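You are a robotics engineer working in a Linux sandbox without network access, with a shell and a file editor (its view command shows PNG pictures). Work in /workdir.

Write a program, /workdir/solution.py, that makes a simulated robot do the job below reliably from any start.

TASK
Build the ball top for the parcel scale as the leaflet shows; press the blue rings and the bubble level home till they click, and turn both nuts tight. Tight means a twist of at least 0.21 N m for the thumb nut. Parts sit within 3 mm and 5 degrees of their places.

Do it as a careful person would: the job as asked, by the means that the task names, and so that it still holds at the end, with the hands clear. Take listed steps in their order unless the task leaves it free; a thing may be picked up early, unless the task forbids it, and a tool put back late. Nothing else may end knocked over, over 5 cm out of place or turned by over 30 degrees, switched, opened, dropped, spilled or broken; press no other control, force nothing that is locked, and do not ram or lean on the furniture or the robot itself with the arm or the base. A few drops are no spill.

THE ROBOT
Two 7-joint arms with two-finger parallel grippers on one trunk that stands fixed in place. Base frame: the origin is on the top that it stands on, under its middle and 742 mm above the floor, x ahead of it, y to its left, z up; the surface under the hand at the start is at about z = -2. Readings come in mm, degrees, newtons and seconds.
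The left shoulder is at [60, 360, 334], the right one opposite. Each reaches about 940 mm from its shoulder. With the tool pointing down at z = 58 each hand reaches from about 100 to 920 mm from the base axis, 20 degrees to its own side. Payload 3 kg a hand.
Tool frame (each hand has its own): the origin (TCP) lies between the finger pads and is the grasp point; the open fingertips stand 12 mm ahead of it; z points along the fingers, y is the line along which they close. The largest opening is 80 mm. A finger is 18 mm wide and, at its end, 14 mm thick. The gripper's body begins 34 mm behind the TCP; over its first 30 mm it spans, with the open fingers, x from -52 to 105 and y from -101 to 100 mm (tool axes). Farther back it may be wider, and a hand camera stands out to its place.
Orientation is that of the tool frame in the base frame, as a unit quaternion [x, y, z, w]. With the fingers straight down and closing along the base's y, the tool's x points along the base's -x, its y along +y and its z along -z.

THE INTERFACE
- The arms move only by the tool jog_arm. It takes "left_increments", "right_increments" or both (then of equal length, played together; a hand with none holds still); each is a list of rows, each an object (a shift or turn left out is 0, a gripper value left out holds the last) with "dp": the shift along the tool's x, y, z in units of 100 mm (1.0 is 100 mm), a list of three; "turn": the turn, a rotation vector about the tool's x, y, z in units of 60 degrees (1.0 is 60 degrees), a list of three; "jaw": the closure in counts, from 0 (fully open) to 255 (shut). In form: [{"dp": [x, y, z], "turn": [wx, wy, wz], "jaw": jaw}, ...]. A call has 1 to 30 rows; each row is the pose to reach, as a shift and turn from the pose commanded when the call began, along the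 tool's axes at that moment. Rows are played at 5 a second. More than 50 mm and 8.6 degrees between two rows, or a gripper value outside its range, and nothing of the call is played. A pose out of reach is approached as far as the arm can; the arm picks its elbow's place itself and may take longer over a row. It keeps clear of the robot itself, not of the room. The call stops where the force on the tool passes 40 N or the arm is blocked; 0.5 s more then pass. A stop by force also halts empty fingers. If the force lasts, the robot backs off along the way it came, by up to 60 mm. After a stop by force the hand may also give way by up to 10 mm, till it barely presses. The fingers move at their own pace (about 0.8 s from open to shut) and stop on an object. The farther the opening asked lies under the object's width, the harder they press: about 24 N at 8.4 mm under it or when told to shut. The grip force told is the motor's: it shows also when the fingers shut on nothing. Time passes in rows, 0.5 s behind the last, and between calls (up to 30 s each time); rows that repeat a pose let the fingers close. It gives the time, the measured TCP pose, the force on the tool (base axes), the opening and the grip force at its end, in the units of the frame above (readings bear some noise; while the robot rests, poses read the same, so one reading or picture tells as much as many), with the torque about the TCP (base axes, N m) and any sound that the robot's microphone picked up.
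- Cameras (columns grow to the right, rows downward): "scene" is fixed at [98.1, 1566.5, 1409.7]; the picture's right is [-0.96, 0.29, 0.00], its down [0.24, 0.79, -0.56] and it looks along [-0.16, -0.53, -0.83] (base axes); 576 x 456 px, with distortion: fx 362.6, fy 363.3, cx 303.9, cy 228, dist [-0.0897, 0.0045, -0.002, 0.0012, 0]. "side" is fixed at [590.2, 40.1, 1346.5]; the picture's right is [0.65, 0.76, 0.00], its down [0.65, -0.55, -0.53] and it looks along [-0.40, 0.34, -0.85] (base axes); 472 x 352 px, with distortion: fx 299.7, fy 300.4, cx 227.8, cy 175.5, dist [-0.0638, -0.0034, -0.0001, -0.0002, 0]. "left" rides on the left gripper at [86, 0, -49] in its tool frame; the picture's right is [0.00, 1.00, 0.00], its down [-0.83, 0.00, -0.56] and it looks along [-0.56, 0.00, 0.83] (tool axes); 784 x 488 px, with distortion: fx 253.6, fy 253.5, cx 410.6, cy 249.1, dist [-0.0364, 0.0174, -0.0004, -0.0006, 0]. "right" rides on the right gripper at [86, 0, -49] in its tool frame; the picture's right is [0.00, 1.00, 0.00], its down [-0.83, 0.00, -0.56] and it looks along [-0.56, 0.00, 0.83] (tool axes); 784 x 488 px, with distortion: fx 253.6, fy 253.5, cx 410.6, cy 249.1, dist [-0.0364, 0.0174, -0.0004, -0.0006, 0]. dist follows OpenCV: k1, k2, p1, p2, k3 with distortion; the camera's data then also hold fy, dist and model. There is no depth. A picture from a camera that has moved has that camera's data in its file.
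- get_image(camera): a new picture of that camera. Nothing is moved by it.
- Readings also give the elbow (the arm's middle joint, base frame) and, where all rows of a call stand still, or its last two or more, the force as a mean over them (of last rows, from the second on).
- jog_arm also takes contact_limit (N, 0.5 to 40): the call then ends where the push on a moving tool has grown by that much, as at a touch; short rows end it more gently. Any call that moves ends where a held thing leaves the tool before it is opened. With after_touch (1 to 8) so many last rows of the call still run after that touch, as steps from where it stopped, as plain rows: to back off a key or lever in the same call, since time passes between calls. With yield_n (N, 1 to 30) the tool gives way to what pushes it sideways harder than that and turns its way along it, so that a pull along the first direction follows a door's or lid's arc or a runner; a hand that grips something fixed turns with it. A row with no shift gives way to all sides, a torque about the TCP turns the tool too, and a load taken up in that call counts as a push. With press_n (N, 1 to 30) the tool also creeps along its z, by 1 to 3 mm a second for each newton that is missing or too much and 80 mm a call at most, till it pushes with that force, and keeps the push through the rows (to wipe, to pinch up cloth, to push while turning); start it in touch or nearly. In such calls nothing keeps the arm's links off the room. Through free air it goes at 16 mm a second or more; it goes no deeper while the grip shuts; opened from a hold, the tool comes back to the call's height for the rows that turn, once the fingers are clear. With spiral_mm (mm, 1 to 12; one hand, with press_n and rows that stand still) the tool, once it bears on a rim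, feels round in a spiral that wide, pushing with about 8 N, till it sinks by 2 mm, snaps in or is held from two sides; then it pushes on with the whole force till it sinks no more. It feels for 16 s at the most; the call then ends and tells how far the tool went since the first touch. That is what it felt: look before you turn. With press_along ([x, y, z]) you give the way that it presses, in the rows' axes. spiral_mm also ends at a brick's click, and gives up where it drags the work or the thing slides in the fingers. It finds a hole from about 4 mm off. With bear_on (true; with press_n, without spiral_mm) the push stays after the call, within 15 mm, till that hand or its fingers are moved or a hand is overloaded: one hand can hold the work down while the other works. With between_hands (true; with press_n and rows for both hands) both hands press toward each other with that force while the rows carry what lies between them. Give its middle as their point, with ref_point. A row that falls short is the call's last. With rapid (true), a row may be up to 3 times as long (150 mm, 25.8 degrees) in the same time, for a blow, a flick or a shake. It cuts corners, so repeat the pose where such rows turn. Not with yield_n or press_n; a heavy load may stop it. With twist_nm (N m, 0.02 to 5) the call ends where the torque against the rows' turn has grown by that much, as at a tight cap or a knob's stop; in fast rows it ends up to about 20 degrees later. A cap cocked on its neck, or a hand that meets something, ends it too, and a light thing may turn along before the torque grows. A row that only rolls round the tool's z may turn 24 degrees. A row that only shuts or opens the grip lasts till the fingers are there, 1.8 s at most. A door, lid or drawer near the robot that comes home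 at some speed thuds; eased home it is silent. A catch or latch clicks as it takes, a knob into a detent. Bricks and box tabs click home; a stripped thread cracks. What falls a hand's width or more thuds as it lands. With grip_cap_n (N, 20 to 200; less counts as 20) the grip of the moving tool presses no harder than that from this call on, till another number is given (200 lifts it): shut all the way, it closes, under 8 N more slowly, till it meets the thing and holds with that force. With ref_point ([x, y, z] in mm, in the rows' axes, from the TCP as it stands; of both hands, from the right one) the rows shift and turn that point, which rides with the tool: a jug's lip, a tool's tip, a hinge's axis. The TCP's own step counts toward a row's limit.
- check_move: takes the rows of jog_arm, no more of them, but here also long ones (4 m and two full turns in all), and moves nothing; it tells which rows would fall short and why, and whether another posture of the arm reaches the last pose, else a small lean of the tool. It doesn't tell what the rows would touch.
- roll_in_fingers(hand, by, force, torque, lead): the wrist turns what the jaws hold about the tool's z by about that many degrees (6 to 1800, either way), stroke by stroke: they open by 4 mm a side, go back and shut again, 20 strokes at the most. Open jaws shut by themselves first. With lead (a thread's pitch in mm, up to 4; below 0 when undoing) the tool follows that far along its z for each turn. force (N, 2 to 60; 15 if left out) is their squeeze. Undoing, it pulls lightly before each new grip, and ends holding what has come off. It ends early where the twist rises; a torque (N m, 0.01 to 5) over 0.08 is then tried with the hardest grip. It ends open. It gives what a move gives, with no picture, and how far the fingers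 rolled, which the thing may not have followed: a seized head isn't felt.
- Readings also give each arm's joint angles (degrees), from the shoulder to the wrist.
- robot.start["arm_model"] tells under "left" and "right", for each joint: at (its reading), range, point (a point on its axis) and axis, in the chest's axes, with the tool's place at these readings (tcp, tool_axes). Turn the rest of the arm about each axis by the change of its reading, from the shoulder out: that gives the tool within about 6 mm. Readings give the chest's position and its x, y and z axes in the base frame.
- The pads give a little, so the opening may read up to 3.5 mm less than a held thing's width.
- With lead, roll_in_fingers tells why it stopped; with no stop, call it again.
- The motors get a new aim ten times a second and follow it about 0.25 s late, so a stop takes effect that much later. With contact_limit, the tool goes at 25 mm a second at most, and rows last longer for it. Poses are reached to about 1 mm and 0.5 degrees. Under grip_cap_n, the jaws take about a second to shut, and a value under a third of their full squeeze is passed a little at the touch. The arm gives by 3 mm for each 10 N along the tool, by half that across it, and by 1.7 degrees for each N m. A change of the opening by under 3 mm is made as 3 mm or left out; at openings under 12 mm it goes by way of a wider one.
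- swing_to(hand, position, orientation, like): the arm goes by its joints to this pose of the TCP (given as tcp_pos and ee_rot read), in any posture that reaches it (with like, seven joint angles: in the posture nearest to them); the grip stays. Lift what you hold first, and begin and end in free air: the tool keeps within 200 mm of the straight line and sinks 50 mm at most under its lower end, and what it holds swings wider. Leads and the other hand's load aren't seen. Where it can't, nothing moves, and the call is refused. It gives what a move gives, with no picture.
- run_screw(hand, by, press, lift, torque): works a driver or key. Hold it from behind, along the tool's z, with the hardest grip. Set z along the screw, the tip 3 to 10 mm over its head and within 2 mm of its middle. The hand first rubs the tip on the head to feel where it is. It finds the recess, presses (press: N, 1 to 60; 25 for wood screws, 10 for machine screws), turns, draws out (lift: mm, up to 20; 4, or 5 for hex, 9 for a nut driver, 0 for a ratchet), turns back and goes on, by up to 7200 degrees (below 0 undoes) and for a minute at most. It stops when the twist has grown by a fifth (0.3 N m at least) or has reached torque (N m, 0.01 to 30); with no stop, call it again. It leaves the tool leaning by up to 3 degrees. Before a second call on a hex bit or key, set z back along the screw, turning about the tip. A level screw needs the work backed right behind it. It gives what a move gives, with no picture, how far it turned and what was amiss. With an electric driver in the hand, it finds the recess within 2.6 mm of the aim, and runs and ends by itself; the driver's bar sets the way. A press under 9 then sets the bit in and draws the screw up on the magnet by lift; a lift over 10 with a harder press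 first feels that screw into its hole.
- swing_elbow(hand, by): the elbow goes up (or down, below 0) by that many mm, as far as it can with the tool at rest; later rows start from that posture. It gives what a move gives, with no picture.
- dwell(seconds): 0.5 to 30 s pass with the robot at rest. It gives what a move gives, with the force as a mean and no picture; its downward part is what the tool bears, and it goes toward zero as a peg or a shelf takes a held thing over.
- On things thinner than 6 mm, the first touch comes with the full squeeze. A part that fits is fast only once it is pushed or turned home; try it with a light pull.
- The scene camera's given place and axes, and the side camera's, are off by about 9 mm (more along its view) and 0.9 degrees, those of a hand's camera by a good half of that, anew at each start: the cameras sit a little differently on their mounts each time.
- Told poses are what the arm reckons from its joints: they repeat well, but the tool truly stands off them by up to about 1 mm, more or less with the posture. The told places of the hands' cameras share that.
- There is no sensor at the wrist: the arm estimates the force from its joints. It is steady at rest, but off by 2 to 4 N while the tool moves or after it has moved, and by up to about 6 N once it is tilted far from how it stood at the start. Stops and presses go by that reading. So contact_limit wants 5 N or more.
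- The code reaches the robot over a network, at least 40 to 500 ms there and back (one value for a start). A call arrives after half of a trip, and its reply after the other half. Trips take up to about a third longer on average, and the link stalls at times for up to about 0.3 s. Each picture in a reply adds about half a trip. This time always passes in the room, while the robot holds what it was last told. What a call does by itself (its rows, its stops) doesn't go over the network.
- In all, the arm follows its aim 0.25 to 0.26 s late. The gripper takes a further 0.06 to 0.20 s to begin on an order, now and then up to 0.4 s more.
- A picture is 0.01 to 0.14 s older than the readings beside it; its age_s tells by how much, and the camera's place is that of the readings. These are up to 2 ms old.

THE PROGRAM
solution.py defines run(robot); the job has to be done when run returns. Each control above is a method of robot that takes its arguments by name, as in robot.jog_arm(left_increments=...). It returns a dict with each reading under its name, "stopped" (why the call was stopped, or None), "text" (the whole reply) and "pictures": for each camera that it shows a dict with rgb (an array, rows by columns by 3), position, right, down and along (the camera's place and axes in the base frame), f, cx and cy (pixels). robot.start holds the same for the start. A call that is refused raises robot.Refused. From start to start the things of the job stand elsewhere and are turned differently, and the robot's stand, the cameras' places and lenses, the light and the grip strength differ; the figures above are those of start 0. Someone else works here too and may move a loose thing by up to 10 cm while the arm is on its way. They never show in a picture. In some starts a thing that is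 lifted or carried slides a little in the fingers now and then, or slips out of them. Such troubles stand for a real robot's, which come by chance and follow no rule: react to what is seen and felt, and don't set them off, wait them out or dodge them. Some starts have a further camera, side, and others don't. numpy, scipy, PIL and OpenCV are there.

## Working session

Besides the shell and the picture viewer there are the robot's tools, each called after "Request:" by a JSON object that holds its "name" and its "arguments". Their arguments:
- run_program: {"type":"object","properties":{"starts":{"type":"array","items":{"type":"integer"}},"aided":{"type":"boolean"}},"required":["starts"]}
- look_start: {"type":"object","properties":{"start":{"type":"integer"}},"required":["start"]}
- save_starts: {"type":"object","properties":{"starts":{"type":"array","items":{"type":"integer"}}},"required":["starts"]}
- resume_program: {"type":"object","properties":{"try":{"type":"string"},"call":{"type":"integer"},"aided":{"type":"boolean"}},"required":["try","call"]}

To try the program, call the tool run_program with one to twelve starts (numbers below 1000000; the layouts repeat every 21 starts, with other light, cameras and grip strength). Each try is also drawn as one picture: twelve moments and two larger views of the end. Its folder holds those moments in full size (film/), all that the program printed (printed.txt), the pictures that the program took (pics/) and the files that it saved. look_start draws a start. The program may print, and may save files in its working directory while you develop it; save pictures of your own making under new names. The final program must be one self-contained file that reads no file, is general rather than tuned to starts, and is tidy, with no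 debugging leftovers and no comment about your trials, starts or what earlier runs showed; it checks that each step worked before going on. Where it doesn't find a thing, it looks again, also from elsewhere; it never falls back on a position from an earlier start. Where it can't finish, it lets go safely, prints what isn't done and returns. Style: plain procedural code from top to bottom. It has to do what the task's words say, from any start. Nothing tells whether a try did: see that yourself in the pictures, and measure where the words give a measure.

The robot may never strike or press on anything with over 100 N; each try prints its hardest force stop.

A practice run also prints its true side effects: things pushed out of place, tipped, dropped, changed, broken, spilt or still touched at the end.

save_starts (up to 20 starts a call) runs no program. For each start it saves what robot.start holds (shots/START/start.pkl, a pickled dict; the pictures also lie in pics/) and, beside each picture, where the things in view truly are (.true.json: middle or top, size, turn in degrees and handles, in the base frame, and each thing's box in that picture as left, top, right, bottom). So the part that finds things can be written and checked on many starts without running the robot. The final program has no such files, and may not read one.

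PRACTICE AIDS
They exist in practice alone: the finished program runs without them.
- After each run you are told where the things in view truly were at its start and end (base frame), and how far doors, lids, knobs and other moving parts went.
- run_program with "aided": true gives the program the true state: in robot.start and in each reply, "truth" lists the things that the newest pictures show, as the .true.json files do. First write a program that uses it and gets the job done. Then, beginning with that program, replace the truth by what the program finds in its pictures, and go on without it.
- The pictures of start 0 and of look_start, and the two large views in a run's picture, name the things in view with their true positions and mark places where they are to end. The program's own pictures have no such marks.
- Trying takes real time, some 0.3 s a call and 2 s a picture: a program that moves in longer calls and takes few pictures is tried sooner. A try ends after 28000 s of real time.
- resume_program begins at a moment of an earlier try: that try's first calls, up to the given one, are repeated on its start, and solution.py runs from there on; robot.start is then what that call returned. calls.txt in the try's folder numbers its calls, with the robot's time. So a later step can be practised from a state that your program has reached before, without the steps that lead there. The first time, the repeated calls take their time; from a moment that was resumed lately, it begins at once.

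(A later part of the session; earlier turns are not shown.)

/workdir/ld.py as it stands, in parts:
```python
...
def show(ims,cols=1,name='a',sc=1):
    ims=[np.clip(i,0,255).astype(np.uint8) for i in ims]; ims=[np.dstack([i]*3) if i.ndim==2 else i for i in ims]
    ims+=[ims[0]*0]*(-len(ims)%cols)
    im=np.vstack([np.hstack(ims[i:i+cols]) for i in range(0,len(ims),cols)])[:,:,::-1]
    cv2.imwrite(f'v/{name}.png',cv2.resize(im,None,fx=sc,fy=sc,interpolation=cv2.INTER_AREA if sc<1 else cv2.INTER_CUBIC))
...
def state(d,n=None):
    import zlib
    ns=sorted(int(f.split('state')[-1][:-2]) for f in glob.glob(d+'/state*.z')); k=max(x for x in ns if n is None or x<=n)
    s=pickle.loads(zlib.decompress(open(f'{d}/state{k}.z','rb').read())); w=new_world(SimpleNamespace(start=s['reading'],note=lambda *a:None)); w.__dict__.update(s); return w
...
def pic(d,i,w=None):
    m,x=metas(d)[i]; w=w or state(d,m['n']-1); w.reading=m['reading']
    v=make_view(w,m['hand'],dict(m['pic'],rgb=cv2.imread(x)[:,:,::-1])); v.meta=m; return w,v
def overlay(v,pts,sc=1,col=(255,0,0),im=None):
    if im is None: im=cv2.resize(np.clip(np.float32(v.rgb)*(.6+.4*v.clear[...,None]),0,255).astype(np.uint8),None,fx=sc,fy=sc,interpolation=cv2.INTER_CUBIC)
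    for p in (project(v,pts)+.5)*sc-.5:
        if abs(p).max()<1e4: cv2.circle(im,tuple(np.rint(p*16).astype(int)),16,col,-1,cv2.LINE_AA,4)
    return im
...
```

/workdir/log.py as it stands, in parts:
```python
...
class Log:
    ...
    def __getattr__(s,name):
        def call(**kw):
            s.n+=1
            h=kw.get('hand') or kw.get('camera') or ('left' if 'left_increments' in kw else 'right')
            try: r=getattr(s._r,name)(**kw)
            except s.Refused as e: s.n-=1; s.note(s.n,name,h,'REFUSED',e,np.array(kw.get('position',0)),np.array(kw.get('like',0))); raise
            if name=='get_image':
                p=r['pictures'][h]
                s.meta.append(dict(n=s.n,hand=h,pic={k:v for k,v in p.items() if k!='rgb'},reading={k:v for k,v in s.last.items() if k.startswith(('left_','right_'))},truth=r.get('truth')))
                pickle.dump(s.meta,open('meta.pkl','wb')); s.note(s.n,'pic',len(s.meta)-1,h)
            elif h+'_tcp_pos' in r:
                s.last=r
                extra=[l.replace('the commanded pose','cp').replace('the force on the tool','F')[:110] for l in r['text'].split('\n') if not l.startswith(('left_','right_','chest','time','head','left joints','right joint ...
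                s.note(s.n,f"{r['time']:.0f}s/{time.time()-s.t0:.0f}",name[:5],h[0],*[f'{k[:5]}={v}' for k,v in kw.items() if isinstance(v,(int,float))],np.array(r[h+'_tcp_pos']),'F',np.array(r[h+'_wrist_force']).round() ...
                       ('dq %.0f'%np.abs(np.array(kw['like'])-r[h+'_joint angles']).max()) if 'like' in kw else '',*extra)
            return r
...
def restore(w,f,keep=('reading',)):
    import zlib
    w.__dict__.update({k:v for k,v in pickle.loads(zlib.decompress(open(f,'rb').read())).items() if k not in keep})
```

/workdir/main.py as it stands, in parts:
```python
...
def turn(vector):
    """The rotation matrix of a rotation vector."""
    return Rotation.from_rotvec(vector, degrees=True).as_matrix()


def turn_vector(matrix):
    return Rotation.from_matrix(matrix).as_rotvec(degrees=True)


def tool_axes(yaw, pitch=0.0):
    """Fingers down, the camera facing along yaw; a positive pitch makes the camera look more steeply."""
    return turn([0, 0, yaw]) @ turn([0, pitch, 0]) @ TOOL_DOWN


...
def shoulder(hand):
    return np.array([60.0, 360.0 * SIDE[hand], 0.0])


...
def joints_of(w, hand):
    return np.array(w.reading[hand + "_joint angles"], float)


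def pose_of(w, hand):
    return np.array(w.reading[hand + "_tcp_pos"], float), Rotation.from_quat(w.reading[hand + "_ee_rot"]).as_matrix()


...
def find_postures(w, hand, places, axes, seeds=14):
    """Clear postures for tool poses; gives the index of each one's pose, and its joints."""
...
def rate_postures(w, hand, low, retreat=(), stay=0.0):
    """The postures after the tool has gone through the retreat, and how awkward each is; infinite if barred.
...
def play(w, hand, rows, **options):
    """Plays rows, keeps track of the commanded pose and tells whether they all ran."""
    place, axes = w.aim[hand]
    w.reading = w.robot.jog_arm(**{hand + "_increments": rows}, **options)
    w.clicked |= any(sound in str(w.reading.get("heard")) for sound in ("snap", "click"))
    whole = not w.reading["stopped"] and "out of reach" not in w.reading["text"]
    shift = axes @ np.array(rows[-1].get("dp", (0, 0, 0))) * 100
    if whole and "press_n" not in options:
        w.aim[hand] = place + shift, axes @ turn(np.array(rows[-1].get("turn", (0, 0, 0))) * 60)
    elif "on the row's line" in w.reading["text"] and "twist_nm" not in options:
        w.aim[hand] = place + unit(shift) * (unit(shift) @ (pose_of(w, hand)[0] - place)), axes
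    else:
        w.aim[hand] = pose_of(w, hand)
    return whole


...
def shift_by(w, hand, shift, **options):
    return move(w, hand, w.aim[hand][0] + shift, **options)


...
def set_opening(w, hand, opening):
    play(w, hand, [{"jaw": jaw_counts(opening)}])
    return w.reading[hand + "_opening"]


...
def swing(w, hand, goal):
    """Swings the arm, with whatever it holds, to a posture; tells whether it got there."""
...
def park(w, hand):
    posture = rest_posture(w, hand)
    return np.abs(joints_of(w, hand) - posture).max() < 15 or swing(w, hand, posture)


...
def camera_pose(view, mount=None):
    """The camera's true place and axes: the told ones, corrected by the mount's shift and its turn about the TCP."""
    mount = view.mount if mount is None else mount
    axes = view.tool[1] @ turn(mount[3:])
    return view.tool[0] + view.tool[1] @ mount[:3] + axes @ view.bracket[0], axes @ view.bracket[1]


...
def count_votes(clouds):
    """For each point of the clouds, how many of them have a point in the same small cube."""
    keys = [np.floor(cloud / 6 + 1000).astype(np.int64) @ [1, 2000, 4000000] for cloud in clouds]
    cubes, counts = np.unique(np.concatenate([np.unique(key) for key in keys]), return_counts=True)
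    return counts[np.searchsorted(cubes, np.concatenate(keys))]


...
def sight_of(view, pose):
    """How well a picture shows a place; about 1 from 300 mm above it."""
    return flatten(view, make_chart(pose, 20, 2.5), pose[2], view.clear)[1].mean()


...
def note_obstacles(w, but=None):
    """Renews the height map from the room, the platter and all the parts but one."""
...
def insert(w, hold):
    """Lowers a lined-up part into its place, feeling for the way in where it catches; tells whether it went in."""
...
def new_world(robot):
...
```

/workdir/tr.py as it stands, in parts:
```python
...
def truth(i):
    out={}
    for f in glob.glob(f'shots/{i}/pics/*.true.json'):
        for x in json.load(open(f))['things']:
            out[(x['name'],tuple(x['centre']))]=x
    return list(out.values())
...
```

```bash
cd /workdir && cat sm.py lg.sh at.sh; python sm.py 032 | cut -c1-1500
```

```text
"""sm.py NNN... : one-glance summary of runs"""
import sys,glob,re,numpy as np
for a in sys.argv[1:]:
  for d in sorted(glob.glob(f'runs/{a}*')):
    o=[]; st=[]
    for l in open(d+'/log.txt'):
        t=l.split(); n=t[0]
        if n=='STEP': m=re.search(r'\] (\w)\w+ ([\d.]+) (\w+) \S+ pitch (\S+)',l); o.append('|'+t[1][:2]+('R' if m[1]=='r' else '')+(m[4] if m[4]!='0' else '')+('~' if m[3]=='False' else ''))
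        elif n=='FAILED': o.append(f' FAIL@{last}')
        elif n=='check': o.append(f'({t[-1]})' if t[-1][-1]!=')' and float(t[-1])<.6 else '')
        elif n=='looked': o.append(' look'+t[1][0])
        elif n=='fingertips': o.append(' tips'+t[1][0])
        elif n=='stroke':
            st.append(int(t[1]))
            if t[2]=='True' or abs(float(t[3]))>.25: o.append(f' {sum(st)}:{t[2][0]}{t[3]}')
        elif n=='held':
            v=np.array(re.findall(r'-?[\d.]+',l)[1:],float)
            if np.abs(v).max()>2: o.append(f' held{v.round().astype(int)}')
        elif n.isdigit():
            last=n
            if 'left the tool' in l: o.append(f' SLIP@{n}')
            if 'thud' in l: o.append(f' THUD@{n}')
            if 'spira=' in l: o.append('s')
            if 'out of reach' in l: o.append(f' SHORT@{n}')
            if 'passed' in l or 'blocked' in l: o.append(f' HIT@{n}')
        elif n not in('saved','spotted','platter','seen','off','in','base'): o.append(' '+' '.join(t[:3]))
        if n=='STEP': st=[]
    print(d[5:],re.sub(' +',' ',''.join(o)))
#!/bin/sh
# lg.sh run [from-pattern]: compact log
sed -n "/${2:-STEP}/,\$p" runs/$1/log.txt | grep -v "^saved" | sed -e 's/ q \[[^]]*\]//' -e 's/np.float64//' -e 's/  */ /g' -e 's/stopped in row \([0-9]*\) ([a-z]* hand):/STOP\1/' -e 's/F changed by as much.*/touch/' -e 's/(the readings are.*//' -e 's/the left tool went since the first touch/went/' -e 's/jog_a //' -e 's/\[ /[/g' -e 's/ \]/]/g'| cut -c1-190
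#!/bin/sh
# at.sh run from to: compact log between two call numbers
sh lg.sh $1 "^$2 " | sed "/^$3 /q" | sed -e 's/ Mz [^ ]*//' -e 's/s\/[0-9]* / /' | cut -c1-${4:-150}
032_start24  SHIFT [0. 0.]|cu|cuR|cuR|cu-12|cuR-33~|cuR12|ba|ba-12|ba|ba|baR(0.45)|ri|riR|ri-12 HIT@368|ri|riR HIT@413|leR|bas|nu 2090:T-0.04 2120:T-0.12|nu 2090:T0.15 2120:T-0.14
032_start27  SHIFT [0. 0.]|cu-24|cu-33~ FAIL@84 looka|cu-33~|cus
032_start30  SHIFT [0. 0.]|cu-12|cu-12|cu-12|cuR-24|cu56~ SHORT@187 SHORT@188 FAIL@189 looka|cu56~ SHORT@211 FAIL@213 looka|cu FAIL@234 looka|cu FAIL@252 looka looka(0.2)|cu FAIL@286 looka|cu FAIL@304 looka looka(0.21)|cu FAIL@339 looka looka(0.2) looke|cu FAIL@415 looka looka(0.2) looke|cu FAIL@491 looka looka(0.2) looke|cu FAIL@572 looka
032_start47  SHIFT [ 10.|ri~ SHIFT [ 10.|riR~ SHIFT [ 10.|nu~ SHIFT [ 10.|ba~ SHIFT [ 10.|ba~ SHIFT [ 10. SHIFT [0. 0.]|cu|cu|cu|cu|cu-12|ba|ba|ba|ba|ba|ri|riR|ri-12 held[-2 0 3 0 0]|ri FAIL@465 looka|riR-12 held[-1 0 2 0 0]|riR FAIL@521 looka looka(0.0) looke|ri FAIL@607 looka looka(0.0) looke|ri12 HIT@691 looka(0.0) looke|riR FAIL@755 looka looka(0.0) looke|riR12 HIT@841 looka(0.0) looke|ri12 FAIL@907 looka looka(0.0) looke looka(0.0) looke|ri FAIL@1050 looka looka(0.0) looke|riR FAIL@1138 looka looka(0.0) looke|riR FAIL@1223 looka
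032_start50  SHIFT [0. 0.]|cu|cuR|cu-12|cu-12|cu-12|ba|ba|ba|ba FAIL@254 looka|ba|ba held[1 0 2 0 0]|ri|ri|ri|ri|riR-12|le|bas|nu 2100:T-0.27 2130:T-0.26|nu 2240:T-0.02 2270:T-0.22
032_start58  SHIFT [0. 0.]|cu12s|cu|cu12|cu-12|cu12s|ba|ba|ba|ba|baR-12(0.14) FAIL@296 looka|ri|riR HIT@351|riR|ri12|riR-12 held[-2 0 1 0 0]|le-12s|ba(0.56)|nu 2290:T-0.02 2320:T-0.1|nuR-33~ FAIL@554 looka looka(0.0)|nuR-33~ FAIL@581 looka looka(0.0) looke|nuR-33~ FAIL@654 looka looka(0.0) looke|nuR-33~ SHORT@726 FAIL@727 looka looka(0.0) looke|nuR-33~ SHORT@800 FAIL@801 looka looka(0.0) looke|nu46~ SHORT@880 SHORT@881 FAIL@883 looka looka(0.0) looke|nuR46~ SHORT@960 SHORT@961 SHORT@962 FAIL@963 looka looka(0.0) looke|nu46~ SHORT@1033 SHORT@1034 SHORT@1035 FAIL@1036 looka looka(0.0) looke|nuR-33~ SHORT@1114 FAIL@1115 looka looka(0.0) looke|nu46~ SHORT@1186 SHORT@1187 SHORT@1188 FAIL@1189 looka
```

```bash
cd /workdir && cat > aq.sh <<'E'
#!/bin/sh
# aq.sh run from to: log with joints
sed -n "/^$2 /,/^$3 /p" runs/$1/log.txt | grep -v "^saved" | sed -e 's/np.[a-z]*64//g' -e 's/ Mz [^ ]*//' -e 's/ [0-9]*s\/[0-9]* / /' -e 's/  */ /g' -e 's/stopped in row \([0-9]*\) ([a-z]* hand):/STOP\1/' -e 's/F changed by as much.*/touch/' -e 's/(the readings are.*//' -e 's/jog_a //' -e 's/\[ /[/g' -e 's/ \]/]/g'| cut -c1-${4:-200}
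E
sh aq.sh 032_start47 459 466; sh aq.sh 032_start47 515 522;  sh aq.sh 032_start47 602 608; sh aq.sh 032_start47 687 693; sh aq.sh 032_start47 837 842
```

```text
459 pic 89 left
 platter 0.73 [0.2 -0.1 -0.1 -0.]
STEP ring (-80, -52) [644.3 42.8 -5.7] left 10.4 True 52.0 pitch 0 [0 3 16 0 129] 0 [(4), (2)] [0. 0. 280.]
460 l [284.5 126.3 103.3] F [0 -2 0] op 51.9 q [45 -3 0 163 13 31 -155] 
461 swing l [403.9 57.1 154.8] F [1 -1 2] op 51.9 q [34 5 6 140 6 42 -170] dq 1
462 swing l [525.7 25.7 217.5] F [0 -2 2] op 51.9 q [26 14 9 117 0 53 -184] dq 0
463 swing l [639.6 40. 287.6] F [-10 -4 -3] op 51.9 q [16 23 16 95 -6 63 -198] dq 1
464 l conta=10 [641.6 40. 284.1] F [1 -2 1] op 51.9 q [16 22 15 97 -8 60 -196] STOP4 touch
465 l [641.5 39.6 290.3] F [0 -2 0] op 51.9 q [16 22 15 96 -8 61 -197] 
FAILED
466 l [641.5 39.7 290.3] F [1 -2 1] op 79.7 q [16 22 15 96 -8 61 -197] 
515 r [333.1 47.1 97.] F [3 -1 0] op 52.4 q [40 20 16 130 -12 43 -186] 
516 swing r [419. 68. 136.5] F [1 -1 1] op 52.4 q [40 22 11 118 -9 49 -163] dq 1
517 swing r [502. 72.4 181.2] F [3 -1 0] op 52.4 q [39 25 6 106 -5 56 -141] dq 2
518 swing r [577.9 63. 233.2] F [2 -2 1] op 52.4 q [37 28 3 93 -3 62 -118] dq 1
519 swing r [640.3 43.9 287.6] F [-8 -2 -2] op 52.4 q [36 31 -1 81 0 68 -96] dq 1
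520 r conta=10 [641.1 43.1 285.8] F [-3 -2 2] op 52.4 q [36 30 -1 83 0 65 -96] STOP4 touch
521 r [640.5 42.7 287.4] F [-6 -3 0] op 52.4 q [36 30 -1 82 0 67 -96] 
FAILED
522 swing r [542.1 49.7 482.] F [2 -2 0] op 52.4 q [32 7 7 90 7 74 -69] dq 0
602 swing l [509.6 240. 258.8] F [1 -1 0] op 51.9 q [6 -5 8 135 1 57 -118] dq 4
603 swing l [472.7 163.5 229.5] F [0 -1 1] op 51.9 q [12 -3 12 137 9 54 -141] dq 6
604 swing l [564.3 100.1 263.5] F [2 -1 1] op 51.9 q [13 10 14 116 1 59 -169] dq 4
605 swing l [641.4 42.6 289.] F [-8 1 1] op 51.9 q [17 22 13 95 -6 63 -197] dq 1
606 l conta=10 [641.7 42. 287.2] F [-4 0 3] op 51.9 q [17 22 13 96 -7 62 -197] STOP4 touch
607 l [641.4 42.1 288.4] F [-6 0 1] op 51.9 q [17 22 14 96 -6 62 -197] 
FAILED
608 l [641.7 42.2 288.5] F [0 -1 2] op 79.7 q [17 22 14 96 -6 62 -197] 
687 pic 156 left
 platter 0.87 [0.5 -0.1 -0.5 -0.]
 spotted bar -6 [(474.0, 535.0, 1.0)] [('bar', [475.0, 534.0, -5.0, 87.0, -0.0], 0.81)]
 looked everywhere 19 ['ring'] []
STEP ring (80, -52) [642.6 42.6 -5.5] left 51.7 True 52.0 pitch 12 [0 3 17 -1 236] 0 [(5), (1)] [0. 0. 280.]
688 l [539.5 414.6 326.] F [1 -2 1] op 51.9 q [-6 -9 4 129 -15 64 -69] 
689 swing l [542.2 122.6 349.] F [0 -1 1] op 51.9 q [11 -7 15 126 4 53 -87] dq 1
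690 swing l [598.3 81.3 329.1] F [2 -1 1] op 51.9 q [23 8 6 109 -4 59 -87] dq 0
691 swing l [636.7 48.3 299.] F [0 -4 1] op 51.9 q [31 20 0 96 -11 64 -87] dq 3 stopped (left hand): F passed its limit at 80 N 
692 l [636.7 48.3 298.9] F [0 -4 1] op 79.7 q [31 20 0 96 -11 64 -87] 
693 swing l [528.1 40.3 270.3] F [2 -2 2] op 79.7 q [35 11 1 113 -7 64 -58] dq 1
837 swing r [493.1 -167.6 321.8] F [2 -1 1] op 52.4 q [21 -12 6 134 -8 58 -95] dq 2
838 swing r [538.1 -114.8 321.6] F [2 -2 0] op 52.4 q [23 -2 6 124 -8 56 -121] dq 6
839 swing r [576.9 -59.8 314.5] F [2 -2 0] op 52.4 q [17 7 15 114 -7 55 -146] dq 0
840 swing r [612.2 -6.9 303.4] F [2 -2 1] op 52.4 q [16 17 18 104 -7 53 -172] dq 1
841 swing r [642.2 37.3 291.4] F [2 -1 0] op 52.4 q [14 26 23 95 -7 51 -196] dq 2 stopped (right hand): F passed its limit at 40 N 
842 swing r [625.3 -3.6 330.7] F [3 -2 0] op 52.4 q [15 18 19 97 -6 58 -171] dq 3
```

```bash
cd /workdir && sh aq.sh 032_start30 180 190; sh aq.sh 032_start30 205 214;  sh aq.sh 032_start30 228 235; sh aq.sh 032_start30 246 253
```

```text
180 swing r [274.8 -359.1 672.1] F [1 1 -1] op 40.1 q [0 -45 0 105 0 120 0] dq 0
181 l [274.5 360.2 672.6] F [0 -1 0] op 80.0 q [0 -45 0 105 0 120 0] 
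182 swing l [398.3 377.1 378.6] F [1 -1 0] op 80.0 q [-1 -20 -2 130 0 98 1] dq 2
183 swing l [249. 377.8 117.2] F [3 -2 -1] op 80.0 q [-3 5 -3 156 1 75 1] dq 3
184 pic 47 left
 seen again cup 0.92 0.8 [0. 0.4 0.]
185 l conta=10 [169.6 378.7 77.6] F [3 -2 -3] op 80.0 q [-4 6 -4 169 0 62 0] 
186 l [170.5 377.5 68.7] F [3 -2 -2] op 80.0 q [-4 8 -4 168 0 60 0] 
187 l conta=6 [171.4 377.8 45.] F [3 -2 0] op 80.0 q [-7 15 -1 166 0 55 1] left hand out of reach, approached as far as the arm can: row 9 (row 9: the arm would meet the robot's body; s
188 l [170.1 378.3 65.4] F [3 -3 -1] op 80.0 q [-7 9 -1 168 -1 59 1] left hand out of reach, approached as far as the arm can: row 3 (row 3: the arm would meet the robot's body; s
189 l [249.7 378.7 117.8] F [1 -2 -2] op 80.0 q [-6 5 0 156 1 75 1] 
FAILED
190 l [249.3 378.7 117.7] F [1 -2 -2] op 80.0 q [-6 5 0 156 1 75 1] 
205 swing l [266.8 405.7 170.4] F [2 -2 0] op 80.0 q [-16 -14 10 161 -5 74 -56] dq 1
206 swing l [258. 396.4 142.5] F [3 -2 0] op 80.0 q [-19 -4 12 159 -3 74 -27] dq 7
207 swing l [249.3 378.7 117.5] F [3 -1 1] op 80.0 q [-33 5 25 156 0 75 2] dq 0
208 pic 50 left
 seen again cup 0.99 0.82 [0. -0.3 0.]
209 l conta=10 [169.1 378. 77.9] F [4 -1 0] op 80.0 q [-34 6 23 169 -3 62 2] 
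210 l [170.8 378.6 69.1] F [3 -1 -1] op 80.0 q [-34 9 22 168 -5 60 4] 
211 l conta=6 [170.5 378.4 44.7] F [2 -1 0] op 80.0 q [-35 16 21 166 -9 56 7] left hand out of reach, approached as far as the arm can: row 9 (row 9: the arm would meet the robot's body; s
212 l [169.5 378.3 77.6] F [3 -2 -3] op 80.0 q [-35 6 24 168 -4 62 3] 
213 l [250. 378.1 117.6] F [2 -2 0] op 80.0 q [-33 6 26 156 0 75 3] 
FAILED
214 l [249.7 378.1 117.5] F [2 -2 0] op 80.0 q [-33 6 26 156 0 75 3] 
228 swing l [340.7 316.3 206.] F [1 0 1] op 50.0 q [19 -34 -12 170 -10 50 -94] dq 0
229 swing l [353.8 297.6 185.6] F [0 1 2] op 50.0 q [20 -28 -9 170 -7 42 -69] dq 0
230 swing l [363.4 279. 163.7] F [1 1 1] op 50.0 q [20 -21 -6 169 -5 35 -44] dq 1
231 swing l [369.4 259.8 139.9] F [0 0 1] op 50.0 q [20 -14 -2 169 -2 27 -18] dq 1
232 swing l [371.4 240.5 115.6] F [0 1 0] op 50.0 q [18 -7 3 168 1 20 7] dq 4
233 pic 53 left
 seen again cup 0.67 0.32 [-5.6 -2.1 0.]
234 l [371.2 240.9 115.5] F [0 0 1] op 50.0 q [18 -7 3 168 1 20 7] 
FAILED
235 l [371.2 240.9 115.5] F [0 0 1] op 80.0 q [18 -7 3 168 1 19 7] 
246 pic 57 left
247 swing l [348.4 214.5 230.8] F [0 -2 0] op 80.0 q [26 -32 0 166 5 47 71] dq 1
248 pic 58 left
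 platter 0.79 [0.5 -0.4 0.6 0.2]
 spotted bar -4 [(342.0, 377.0, 1.0)] [('bar', [342.0, 375.0, -3.0, 103.0, 0.0], 0.78)]
 looked about 5 [] [('cup', 406.0, 70.0, -4.0, 0.64), ('ball', 443.0, 90.0, -4.0, 0.57)]
STEP cup (80, -52) [405.5 69.9 -3.5] left 0.3 True 50.0 pitch 0 [0 0 38 0 20] 0 [(5), (5)] [0. 0. 80.]
249 l [348.4 214.6 230.8] F [0 -2 0] op 50.0 q [26 -32 0 166 5 47 71] 
250 swing l [405.3 70.1 113.7] F [0 0 1] op 50.0 q [40 8 0 147 0 25 60] dq 0
251 pic 59 left
 seen again cup 0.38 0.24 [-1. -6.2 -0.]
252 l [405.3 70.2 113.8] F [0 -1 1] op 50.0 q [40 8 0 147 0 25 60] 
FAILED
253 l [405.3 70.2 113.8] F [0 -1 1] op 80.0 q [40 8 0 147 0 25 60] 
```

```bash
cd /workdir && cat tr.py; cat > t59.py <<'E'
from tr import *
import numpy as np,os
S=np.array([[60,360],[60,-360]])
seen=[]
for i in sorted(map(int,os.listdir('shots')),key=lambda i:(i%21,i)):
    T=truth(i); P=[(t['name'].split()[-1],np.array(t['middle'][:2])) for t in T if 'middle' in t and t['name'] in('ball cup','steel ball','retaining ring','bubble level','thumb nut','stop bar','ball top platter')]
    pl=[p for n,p in P if n=='platter'][0]
    r=sorted((np.linalg.norm(S-p,axis=1).min(),n) for n,p in P); m=min((np.linalg.norm(p),n) for n,p in P)
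    print(i%21,i,pl,len(P),' '.join(f'{n}{d:.0f}' for d,n in r if d<150 or d>800),f'mast {m[1]}{m[0]:.0f}' if m[0]<110 else '')
E
python t59.py
```

```text
import json, glob
def truth(i):
    out={}
    for f in glob.glob(f'shots/{i}/pics/*.true.json'):
        for x in json.load(open(f))['things']:
            out[(x['name'],tuple(x['centre']))]=x
    return list(out.values())
if __name__=='__main__':
    from collections import Counter
    for i in range(23):
        t=truth(i)
        print(i, dict(Counter(x['name'] for x in t)), [(x['name'],x['tilt'],x['size']) for x in t if x['tilt'] and x['name']!='steel ball'])
    print(set((x['name'],tuple(x['size'])) for i in range(23) for x in truth(i)))
    print(set(k for i in range(23) for x in truth(i) for k in x))Traceback (most recent call last):
  File "/workdir/t59.py", line 7, in <module>
    pl=[p for n,p in P if n=='platter'][0]
       ~~~~~~~~~~~~~~~~~~~~~~~~~~~~~~~~^^^
IndexError: list index out of range
```

```bash
cd /workdir && sed -i "s/'middle'/'centre'/g" t59.py; python t59.py
```

```text
0 0 [451. 678.] 16  
0 21 [405. 483.] 16 ring139 
0 42 [405. 483.] 16 ring139 
0 63 [451. 678.] 16  
1 1 [404. 522.] 16  
1 22 [405. 521.] 16  
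2 2 [468. 410.] 16  
2 23 [468. 410.] 16  
3 3 [287. 132.] 16 cup136 
3 24 [287. 132.] 16 cup136 
4 4 [374. 302.] 16  
4 25 [374. 302.] 16  
5 5 [271. 380.] 16  
5 26 [271. 380.] 16  
5 47 [271. 380.] 16  
5 68 [271. 380.] 16  
6 6 [613. 747.] 16 ball827 ring850 cup867 cup872 cup877 cup927 cup982 bar1041 
6 27 [613. 747.] 16 ball827 ring850 cup867 cup872 cup877 cup927 cup982 bar1041 
6 48 [462. 489.] 16  
6 69 [462. 488.] 16  
6 90 [613. 747.] 16 ball827 ring850 cup867 cup872 cup877 cup927 cup982 bar1041 
6 111 [613. 747.] 16 ball827 ring850 cup867 cup872 cup877 cup927 cup982 bar1041 
6 132 [462. 489.] 16  
7 7 [316. 138.] 16 cup133 
7 28 [316. 138.] 16 cup133 
8 8 [229.  52.] 16 cup131 
8 29 [284.  96.] 16  
9 9 [512. 485.] 16 cup846 
9 30 [244. 140.] 16 cup110 mast ring87
9 51 [512. 485.] 16 cup846 
10 10 [331. 309.] 16 cup144 ring145 
11 11 [489. 490.] 16  
12 12 [392. 577.] 16  
12 33 [410. 675.] 16  
13 13 [343.  33.] 16  
14 14 [338. 203.] 15  
15 15 [491. 444.] 16  
16 16 [329. 298.] 16  
17 17 [334.  94.] 16  
18 18 [351. 279.] 16 cup149 
19 19 [335.  47.] 16  
20 20 [345. 304.] 16 cup141 
20 41 [345. 304.] 16 ring137 cup140 
```

```bash
cd /workdir; sh aq.sh 032_start58 545 555 330; sh aq.sh 032_start58 574 582 330;  sh aq.sh 032_start58 720 728 330; sh aq.sh 032_start58 876 884 330; grep "STEP nut" runs/032_start58/log.txt | sed 's/np.int64//g;s/  */ /g' | cut -c40-160; grep -m1 "out of reach" runs/032_start30/calls.txt runs/032_start30/printed.txt | cut -c1-400
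```

```text
545 l [398.8 389. 67.4] F [1 0 -2] op 38.4 q [12 6 -15 166 9 9 71] 
546 l [398.4 389. 129.] F [1 1 0] op 38.4 q [11 -10 -18 167 -8 23 83] 
547 pic 108 left
 platter 0.76 [-0.4 0.2 -0.2 0.]
 check nut (-90, 70) 0.78
STEP nut (90, 70) [140.7 276.5 -6.8] right 58.0 False 80 pitch -33 [-7 -17 21 3 117] 0 [(2), (1)] [80. 0. 80.]
548 swing l [273. 378. 672.8] F [0 0 -2] op 38.4 q [-5 -45 0 105 0 120 0] dq 0
549 r [274.2 -359.9 672.3] F [1 1 2] op 80.0 q [-1 -45 0 105 0 120 0] 
550 swing r [518.9 -13.8 429.8] F [1 1 2] op 80.0 q [17 -1 20 106 3 70 -31] dq 1
551 swing r [238.9 277.8 94.4] F [0 0 1] op 80.0 q [31 45 42 116 4 10 -60] dq 1
552 pic 109 right
 seen again nut 0.1 0.51 [-2.2 1.6 -0.]
553 r [161.6 277.3 55.2] F [2 -1 3] op 80.0 q [41 47 38 119 4 1 -56] 
554 r [241.4 278. 96.3] F [2 0 -1] op 80.0 q [31 44 42 116 5 11 -61] 
FAILED
555 swing r [517.4 -12.9 432.2] F [1 2 -1] op 80.0 q [14 -1 22 106 3 70 -31] dq 1
574 pic 117 left
 platter 0.97 [-0.2 -0.3 0.4 -0.1]
 looked about 5 [] []
 check nut (90, 70) 0.0
STEP nut (90, 70) [140.9 276.5 -6.4] right 62.7 False 80 pitch -33 [-9 -22 21 0 112] 0 [(2), (2)] [80. 0. 80.]
575 swing l [274.1 360. 672.1] F [1 1 -2] op 80.0 q [1 -45 0 105 0 120 0] dq 1
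576 r [274.3 -359.9 672.5] F [1 2 0] op 80.0 q [0 -45 0 105 0 120 0] 
577 swing r [556.2 -50.9 420.2] F [0 0 0] op 80.0 q [15 1 20 106 -11 68 -18] dq 2
578 swing r [245.1 276.4 94.8] F [1 -1 0] op 80.0 q [28 47 42 117 -24 6 -35] dq 1
579 pic 118 right
 seen again nut 0.1 0.5 [-2.1 1.6 -0.]
580 r [168.1 276.3 55.8] F [2 -2 3] op 80.0 q [42 47 32 120 -23 -4 -28] 
581 r [247.1 276.9 96.2] F [2 0 -1] op 80.0 q [27 47 43 116 -24 6 -35] 
FAILED
582 swing r [555.4 -52. 421.4] F [0 1 0] op 80.0 q [12 0 23 107 -11 68 -18] dq 2
720 swing l [402.5 513.2 595.8] F [0 1 -1] op 80.0 q [-21 -28 0 108 -5 100 -28] dq 0
721 swing l [258.3 440.7 671.4] F [0 1 -1] op 80.0 q [-21 -45 0 105 0 120 1] dq 1
722 r [274.1 -360.2 672.7] F [1 2 2] op 80.0 q [1 -45 0 105 0 120 0] 
723 swing r [476.8 26.9 430.6] F [1 -2 2] op 80.0 q [19 -5 20 113 18 63 -38] dq 2
724 swing r [219.1 219.4 94.7] F [2 2 1] op 80.0 q [33 36 43 130 32 -4 -76] dq 4
725 pic 174 right
 seen again nut 0.09 0.42 [-0.7 2.2 0.]
726 r [166.6 271.5 57.7] F [3 -1 1] op 80.0 q [49 43 34 120 32 -7 -71] right hand out of reach, approached as far as the arm can: row 6 (row 6: the arm would meet the robot's body; 
727 r [219.4 218.6 95.6] F [1 3 -1] op 80.0 q [33 36 43 130 31 -4 -74] 
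FAILED
728 swing r [483.9 14.7 425.1] F [1 0 0] op 80.0 q [17 -5 20 113 15 63 -36] dq 1
876 swing l [466.7 332.9 171.8] F [1 2 0] op 80.0 q [20 4 -14 138 -5 62 -40] dq 1
877 swing l [349.4 267.3 123.5] F [2 0 1] op 80.0 q [25 3 -7 150 0 62 -17] dq 11
878 swing l [220.9 252.6 94.7] F [2 1 2] op 80.0 q [48 2 -18 162 6 62 5] dq 5
879 pic 232 left
 seen again nut 0.74 0.79 [0.4 0.3 0.]
880 l conta=10 [145.6 252.6 56.9] F [3 0 0] op 80.0 q [52 5 -12 171 17 50 4] left hand out of reach, approached as far as the arm can: row 18 (row 18: the arm would meet the robot's body;
881 l [144.9 251.9 55.9] F [3 0 1] op 80.0 q [52 6 -11 171 18 50 4] left hand out of reach, approached as far as the arm can: row 1 (row 1: the arm would meet the robot's body; s
882 l [144.9 251.9 55.9] F [3 -1 1] op 80.0 q [52 6 -11 171 18 50 4] 
883 l [225.1 252.9 96.4] F [3 0 1] op 80.0 q [46 2 -17 161 6 63 5] 
FAILED
884 l [224.7 252.6 96.3] F [3 0 1] op 80.0 q [47 2 -17 161 6 63 5] 
ft 1.5 True 41.0 pitch 0 [ 0 0 18 0 260] 0 [(5), (5)] [ 0. 0. 80.]
ght 58.0 False 80 pitch -33 [ -7 -17 21 3 117] 0 [(2), (1)] [80. 0. 80.]
ght 62.7 False 80 pitch -33 [ -9 -22 21 0 112] 0 [(2), (2)] [80. 0. 80.]
ght 74.2 False 80 pitch -33 [ -9 -22 24 0 111] 0 [(2), (2)] [ -0. -80. 80.]
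ght 84.9 False 80 pitch -33 [ -8 -20 22 0 108] 0 [(1), (2)] [ 57. -57. 80.]
ght 95.4 False 80 pitch -33 [ -9 -16 21 0 108] 0 [(1), (2)] [ -0. -80. 80.]
ft 108.6 False 80 pitch 46 [ 10 -22 21 3 340] 0 [(1), (2)] [80. 0. 80.]
ght 121.7 False 80 pitch 46 [ 9 -18 23 5 344] 0 [(1), (2)] [80. 0. 80.]
ft 128.6 False 80 pitch 46 [ 9 22 23 -1 288] 0 [(1), (2)] [80. 0. 80.]
ght 132.9 False 80 pitch -33 [ -9 -22 21 1 104] 0 [(1), (3)] [ -0. -80. 80.]
ft 148.5 False 80 pitch 46 [ 10 -22 21 2 342] 0 [(1), (2)] [ -0. -80. 80.]
```

```bash
cd /workdir && cat ld.py; ls runs/032_start47 | head -30 | tr '\n' ' '; ls runs/032_start47/film | tr '\n' ' '; ls shots/47/pics; python - <<'E'
import pickle,zlib,glob
import main
for r in ('032_start47',):
    f=sorted(glob.glob(f'runs/{r}/state*.z'))[0]; d=pickle.loads(zlib.decompress(open(f,'rb').read())); print(d['wall'],d['bench'])
E
```

```text
"""dev: load a run's views"""
import pickle,glob,cv2,numpy as np,time,sys
from main import *
from tr import truth
import main
_s=pickle.load(open('/workdir/shots/0/start.pkl','rb')); _b={h:told_bracket(SimpleNamespace(reading=_s),h) for h in SIDE}; _tb=main.told_bracket
main.told_bracket=lambda w,h: _tb(w,h) if h in (w.reading.get('pictures') or {}) else _b[h]
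np.set_printoptions(precision=2,suppress=True,linewidth=170)
def load(d,count=None):
    meta=pickle.load(open(d+'/meta.pkl','rb'))[:count]
    f=sorted(glob.glob(d+'/pics/*left.png')+glob.glob(d+'/pics/*right.png'),key=lambda s:int(s.split('/')[-1].split('_')[0])); f=[x for x in f if '/000_' not in x]
    w=new_world(SimpleNamespace(start=meta[0]['reading'])); views=[]
    for m,x in zip(meta,f):
        w.reading=m['reading']; h=m['hand']
        v=make_view(w,h,dict(m['pic'],rgb=cv2.imread(x)[:,:,::-1])); v.meta=m; v.file=x; views.append(v)
    return w,views
def show(ims,cols=1,name='a',sc=1):
    ims=[np.clip(i,0,255).astype(np.uint8) for i in ims]; ims=[np.dstack([i]*3) if i.ndim==2 else i for i in ims]
    ims+=[ims[0]*0]*(-len(ims)%cols)
    im=np.vstack([np.hstack(ims[i:i+cols]) for i in range(0,len(ims),cols)])[:,:,::-1]
    cv2.imwrite(f'v/{name}.png',cv2.resize(im,None,fx=sc,fy=sc,interpolation=cv2.INTER_AREA if sc<1 else cv2.INTER_CUBIC))
def ready(d):
    w,V=load(d)
    for v in V:
        w.platter=spot_platter(w,v)
        if w.platter is not None: break
    w.platter=fit_platter(w,V,w.platter,(20,20,20,20,.001),calibrate=True)[0]; w.bench=w.platter[2]-30
    return w,V
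def hcol(H): return cv2.applyColorMap(np.clip(np.sqrt(np.maximum(H,0))*13,0,255).astype(np.uint8),cv2.COLORMAP_TURBO)[...,::-1]*(H>0)[...,None]
def roomim(w,H=None,step=2,u=(-300,520),v=750):
    H=w.room if H is None else H
    U,Vv=np.meshgrid(np.arange(u[1],u[0],-step),np.arange(v,-v,-step),indexing='ij')
    P=w.platter[:2]+np.stack([U,Vv],-1)@turn([0,0,w.ahead])[:2,:2].T
    im=hcol(H)
    if 0:
        L=np.zeros(MAP_SHAPE,bool); L[cells(w.dbg[1])]=1; im[L&(H<=0)]=70
    return np.ascontiguousarray(im[cells(P)])
def world(d,fresh=False):
    "the state after the survey, cached"
    import os
    w,V=load(d,34); n=[i for i,v in enumerate(V) if camera_pose(v)[0][2]<300]; V=V[:n[0]] if n else V; w.reading=V[-1].meta["reading"]
    hi=[v for v in V if camera_pose(v)[0][2]>450]; low=[v for v in V if camera_pose(v)[0][2]<=450]; f=d+'/world.pkl'
    if os.path.exists(f) and not fresh:
        s=pickle.load(open(f,'rb')); w.mount['left'][:]=s.pop('m'); w.__dict__.update(s)
        for v in V: mask_robot(v); mask_tall_things(w,v)
    else:
        measure_mount(V[:1])
        for v in V:
            w.platter=spot_platter(w,v)
            if w.platter is not None: break
        w.ahead=(w.platter[3]+60)%90-60; w.main='left'
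        w.platter=fit_platter(w,hi,w.platter,(20,20,20,20,.001),calibrate=True)[0]; print(d,'high',w.platter,w.mount['left'])
        measure_room(w,V); print('    all',w.platter,w.mount['left'],'tall',w.tall.max())
        pickle.dump(dict(m=w.mount['left'],**{k:getattr(w,k) for k in 'platter ahead main bench room tall wall'.split()}),open(f,'wb'))
    return w,low,hi
def state(d,n=None):
    import zlib
    ns=sorted(int(f.split('state')[-1][:-2]) for f in glob.glob(d+'/state*.z')); k=max(x for x in ns if n is None or x<=n)
    s=pickle.loads(zlib.decompress(open(f'{d}/state{k}.z','rb').read())); w=new_world(SimpleNamespace(start=s['reading'],note=lambda *a:None)); w.__dict__.update(s); return w
_meta={}
def metas(d):
    if d not in _meta:
        f=sorted(glob.glob(d+'/pics/*left.png')+glob.glob(d+'/pics/*right.png'),key=lambda s:int(s.split('/')[-1].split('_')[0])); f=[x for x in f if '/000_' not in x]
        _meta[d]=list(zip(pickle.load(open(d+'/meta.pkl','rb')),f))
    return _meta[d]
def pic(d,i,w=None):
    m,x=metas(d)[i]; w=w or state(d,m['n']-1); w.reading=m['reading']
    v=make_view(w,m['hand'],dict(m['pic'],rgb=cv2.imread(x)[:,:,::-1])); v.meta=m; return w,v
def overlay(v,pts,sc=1,col=(255,0,0),im=None):
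    if im is None: im=cv2.resize(np.clip(np.float32(v.rgb)*(.6+.4*v.clear[...,None]),0,255).astype(np.uint8),None,fx=sc,fy=sc,interpolation=cv2.INTER_CUBIC)
    for p in (project(v,pts)+.5)*sc-.5:
        if abs(p).max()<1e4: cv2.circle(im,tuple(np.rint(p*16).astype(int)),16,col,-1,cv2.LINE_AA,4)
    return im
def events(d):
    "(picture index, kind, spot, following note) for the pictures of the steps"
    L=open(d+'/log.txt').read().split('\n'); kind=None
    for i,l in enumerate(L):
        if l.startswith('STEP'): kind=l.split()[1]; spot=eval(l[l.index('('):l.index(')')+1])
        if ' pic ' in l and kind: yield int(l.split()[2]),kind,spot,(L[i+1].split()+[''])[0]
calls.txt film film.png log.txt meta.pkl pics printed.txt solution.py state172.z state196.z state220.z state239.z state267.z state290.z state308.z state331.z state349.z state371.z state389.z state410.z state434.z state459.z state514.z state72.z 00_0s.png 01_35s.png 02_122s.png 03_197s.png 04_300s.png 05_483s.png 06_663s.png 07_1026s.png 08_1200s.png 09_1422s.png 10_1756s.png 11_1978s.png 000_left.json
000_left.png
000_left.true.json
000_right.json
000_right.png
000_right.true.json
000_scene.json
000_scene.png
000_scene.true.json
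000_side.json
000_side.png
000_side.true.json
(array([ 0.99992579, -0.01218237]), np.float64(739.7817794702994)) -5.467913029118552
```

View /workdir/shots/47/pics/000_scene.png

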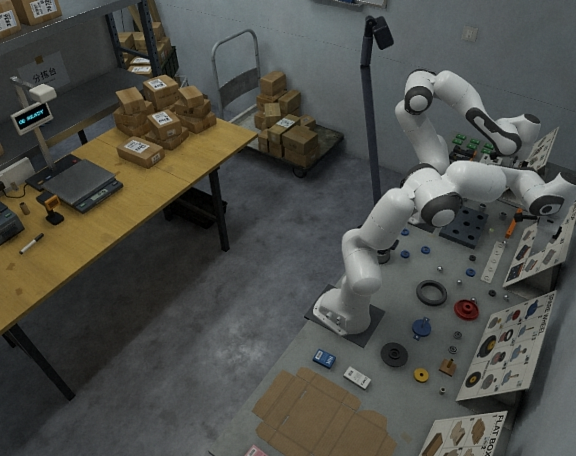

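```bash
cd /workdir && cat > t60.py <<'E'
from ld import *
d='runs/032_start47'; w=state(d,72); best=[]
for i in list(range(10,33))+list(range(90,96)):
    _,v=pic(d,i,w); best.append((sight_of(v,np.array([700,40,-5,0,0.])),i))
ims=[]
for s,i in sorted(best)[-2:]:
    _,v=pic(d,i,w); n,dd=w.wall; t=np.array([-n[1],n[0]])
    P=np.array([[*(n*dd+t*k),w.bench] for k in range(-200,300,25)]+[[*(n*dd+t*k),z] for k in (-40,40,120) for z in range(0,400,50)])
    ims.append(overlay(v,P,2)[:640,384:1184]); print(i,camera_pose(v)[0])
show(ims,2)
E
python t60.py
```

```text
93 [508.45  52.27 281.43]
90 [532.78  60.57 280.62]
```

View /workdir/v/a.png

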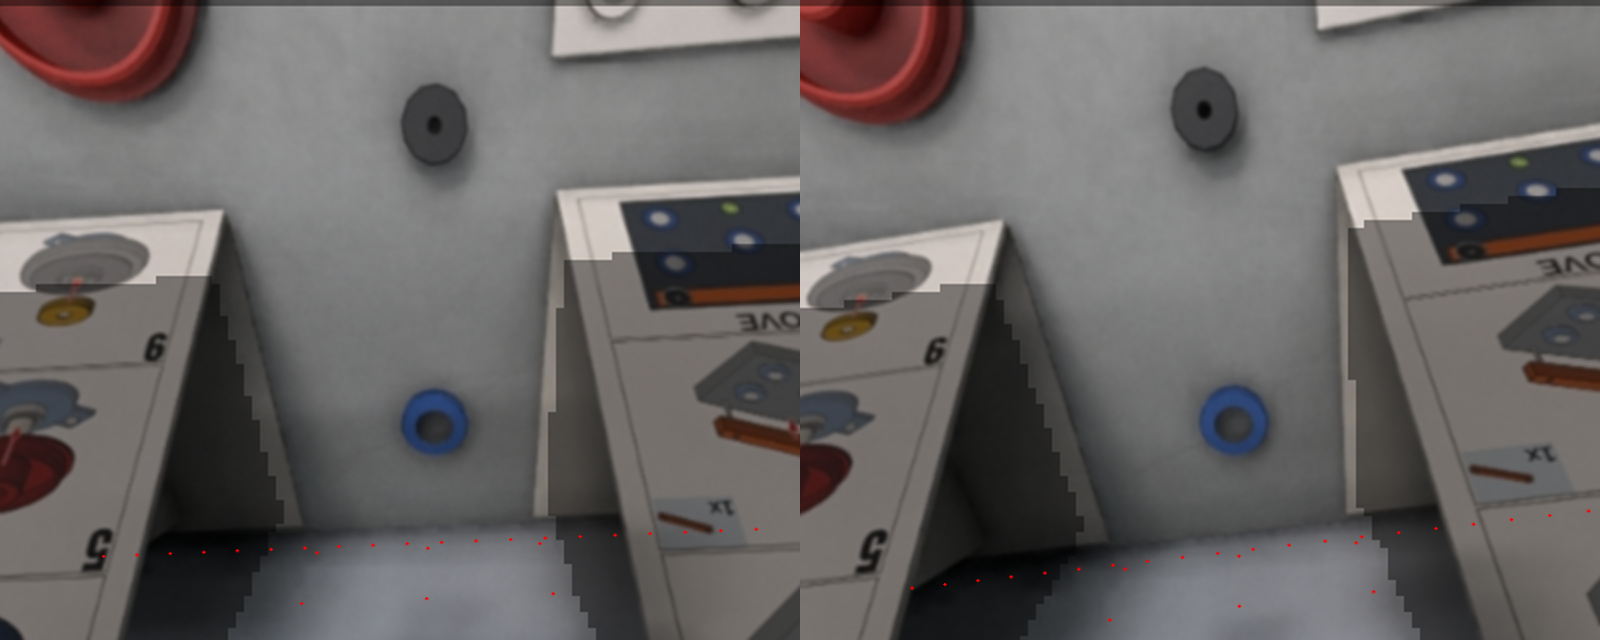

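```bash
cd /workdir; cat > solution.py <<'E'
import sys,os,re; sys.path.insert(0,'/workdir')
import main
from main import *
from log import Log,restore
def run(robot):
    robot=Log(robot); main.told_bracket=lambda w,h:None
    w=new_world(robot); restore(w,'/workdir/runs/032_start47/state72.z'); note_obstacles(w); h='left'
    def go(h,p,a):
        i,q=find_postures(w,h,np.array([p],float),a[None],30); c=rate_postures(w,h,q)[1]
        return swing(w,h,q[c.argmin()])
    for yaw,x0 in ((-90,605),(-60,605),(-120,605),(-140,615),(180,650),(140,615),(120,605),(90,605),(60,605),(0,595)):
        if not go(h,[x0,40,330],tool_axes(yaw)): print(yaw,'no'); continue
        f0=robot.dwell(seconds=.5)[h+'_wrist_force']
        shift_by(w,h,np.array([55.,0,0]),speed=7,contact_limit=9); r=robot.dwell(seconds=.5)
        print(yaw,r[h+'_tcp_pos'],np.subtract(r[h+'_wrist_force'],f0),w.reading['stopped'] is not None,joints_of(w,h).round())
        shift_by(w,h,np.array([-70.,0,0]))
    def probe(h,bear,pitch,z,dyaw=0,r0=150):
        p0,a0=w.aim[h]; a=tool_axes(bear+dyaw+180*(pitch>0),pitch); t=(turn_vector(a0.T@a)/60).tolist(); R=[230]+list(range(r0,r0-58,-2))
        rows=[{'dp':(a0.T@(shoulder('left')+turn([0,0,bear])@[r,0,z]-p0)/100).tolist(),'turn':t} for r in R]
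        s=robot._r.check_move(**{h+'_increments':rows})['text']; m=re.search(r'rows? (\d+)',s)
        return (R[int(m[1])-1], 'B' if 'body' in s else s[:150]) if m else None
    set_opening(w,h,44)
    for bear in (10,-46):
        go(h,shoulder(h)+turn([0,0,bear])@[280,0,130],tool_axes(bear+180,50))
        for z in (16,36): print(h,bear,z,[(p,probe(h,bear,p,z)) for p in (46,52,56,62,70)])
    park(w,h); h='right'; set_opening(w,h,44)
    go(h,shoulder('left')+turn([0,0,-46])@[250,0,130],tool_axes(134,50))
    for bear in (-30,-46,-70):
        print(h,bear,[(z,probe(h,bear,80,z,r0=136)) for z in (10,30,60,90,120,150,180)])
        print(h,bear,[(p,probe(h,bear,p,16)) for p in (46,52,56,62)])
    go(h,shoulder('left')+turn([0,0,-46])@[250,0,130],tool_axes(-46,-33))
    for bear in (-30,-46,-70):
        for z in (16,36): print(h,bear,z,[(p,probe(h,bear,p,z)) for p in (-24,-33,-38,-45)])
E
```

```text
(no output)
```

Request:
{"name": "resume_program", "arguments": {"try": "032_start47", "call": 72, "aided": true}}

```text
start 47: the program crashed; ended at 209 s after 65 calls; force stops 1, the hardest at 188 N; side effects: none; picture: runs/033_start47/film.png
truly, at the start (base frame, mm): ball top platter middle [271.0, 380.0, 29.0], turned 91.0 degrees; ball cup middle [212.0, 581.0, 11.0], turned -165.0 degrees; steel ball middle [470.0, 367.0, 13.0], turned 142.0 degrees; ball cup middle [415.0, 548.0, 11.0], turned -174.0 degrees; steel ball middle [266.0, 60.0, 8.0], turned -27.0 degrees; steel ball middle [553.0, 61.0, 8.0], turned -39.0 degrees; ball cup middle [308.0, 555.0, 11.0], turned 55.0 degrees; steel ball middle [360.0, 34.0, 8.0], turned -173.0 degrees; ball cup middle [571.0, 609.0, 11.0], turned -126.0 degrees; steel ball middle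 [440.0, -25.0, 8.0], turned 149.0 degrees; stop bar middle [473.0, 534.0, 8.0], turned -93.0 degrees; retaining ring middle [102.0, 65.0, 1.0], turned 65.0 degrees; retaining ring middle [46.0, 194.0, 1.0], turned -95.0 degrees; retaining ring middle [171.0, 139.0, 1.0], turned -19.0 degrees; retaining ring middle [642.0, 44.0, 1.0], turned 35.0 degrees; retaining ring middle [385.0, 119.0, 1.0], turned 79.0 degrees
truly, at the end (base frame, mm): ball top platter middle [271.0, 380.0, 29.0], turned 91.0 degrees; ball cup middle [212.0, 581.0, 11.0], turned -165.0 degrees; steel ball middle [470.0, 367.0, 13.0], turned 142.0 degrees; ball cup middle [415.0, 548.0, 11.0], turned -174.0 degrees; steel ball middle [266.0, 60.0, 8.0], turned -27.0 degrees; ball cup middle [140.0, 522.0, 11.0], turned 124.0 degrees; steel ball middle [553.0, 61.0, 8.0], turned -39.0 degrees; ball cup middle [308.0, 555.0, 11.0], turned 55.0 degrees; steel ball middle [360.0, 34.0, 8.0], turned -173.0 degrees; ball cup middle [571.0, 609.0, 11.0], turned -126.0 degrees; steel ball middle [440.0, -25.0, 8.0], turned 149.0 degrees; stop bar middle [473.0, 534.0, 8.0], turned -93.0 degrees; retaining ring middle [102.0, 65.0, 1.0], turned 65.0 degrees; retaining ring middle [46.0, 194.0, 1.0], turned -95.0 degrees; retaining ring middle [171.0, 139.0, 1.0], turned -19.0 degrees; retaining ring middle [642.0, 44.0, 1.0], turned 35.0 degrees
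-90 [625.7, 39.8, 329.8] [-2.4  0.2  0.2] True [ 30.  18.  -0.  95.   0.  67. -60.]
-60 [631.6, 40.3, 329.7] [-0.2 -1.5  0.1] True [ 30.  19.  -1.  94.   0.  67. -31.]
-120 [631.0, 40.1, 330.3] [-1.5  1.2  0.2] True [ 29.  18.  -0.  94.  -0.  67. -91.]
-140 [636.6, 40.2, 330.5] [-0.4 -0.9  3.2] True [  27.   20.    2.   93.   -1.   67. -110.]
180 no
140 [634.3, 40.2, 331.1] [0.1 0.  0.6] True [  27.   19.    3.   93.   -1.   68. -190.]
120 [632.6, 38.9, 330.1] [-1.2 -0.6  1. ] True [  15.   20.   17.   93.   -7.   68. -206.]
90 [622.5, 39.7, 330.0] [-2.8  1.1 -0.4] True [ 45.  18. -18.  96.   6.  66. 116.]
60 [632.1, 39.6, 330.5] [-0.9  0.1 -0.3] True [30. 19. -1. 93.  0. 68. 89.]
0 [650.4, 40.1, 330.1] [-1.1  0.8 -0.1] False [29. 22. -0. 88.  0. 70. 28.]
Traceback (most recent call last):
  File "solution.py", line 24, in run
    go(h,shoulder(h)+turn([0,0,bear])@[280,0,130],tool_axes(bear+180,50))
    ~~^^^^^^^^^^^^^^^^^^^^^^^^^^^^^^^^^^^^^^^^^^^^^^^^^^^^^^^^^^^^^^^^^^^
  File "solution.py", line 10, in go
    return swing(w,h,q[c.argmin()])
                       ~~~~~~~~^^
ValueError: attempt to get argmin of an empty sequence
```

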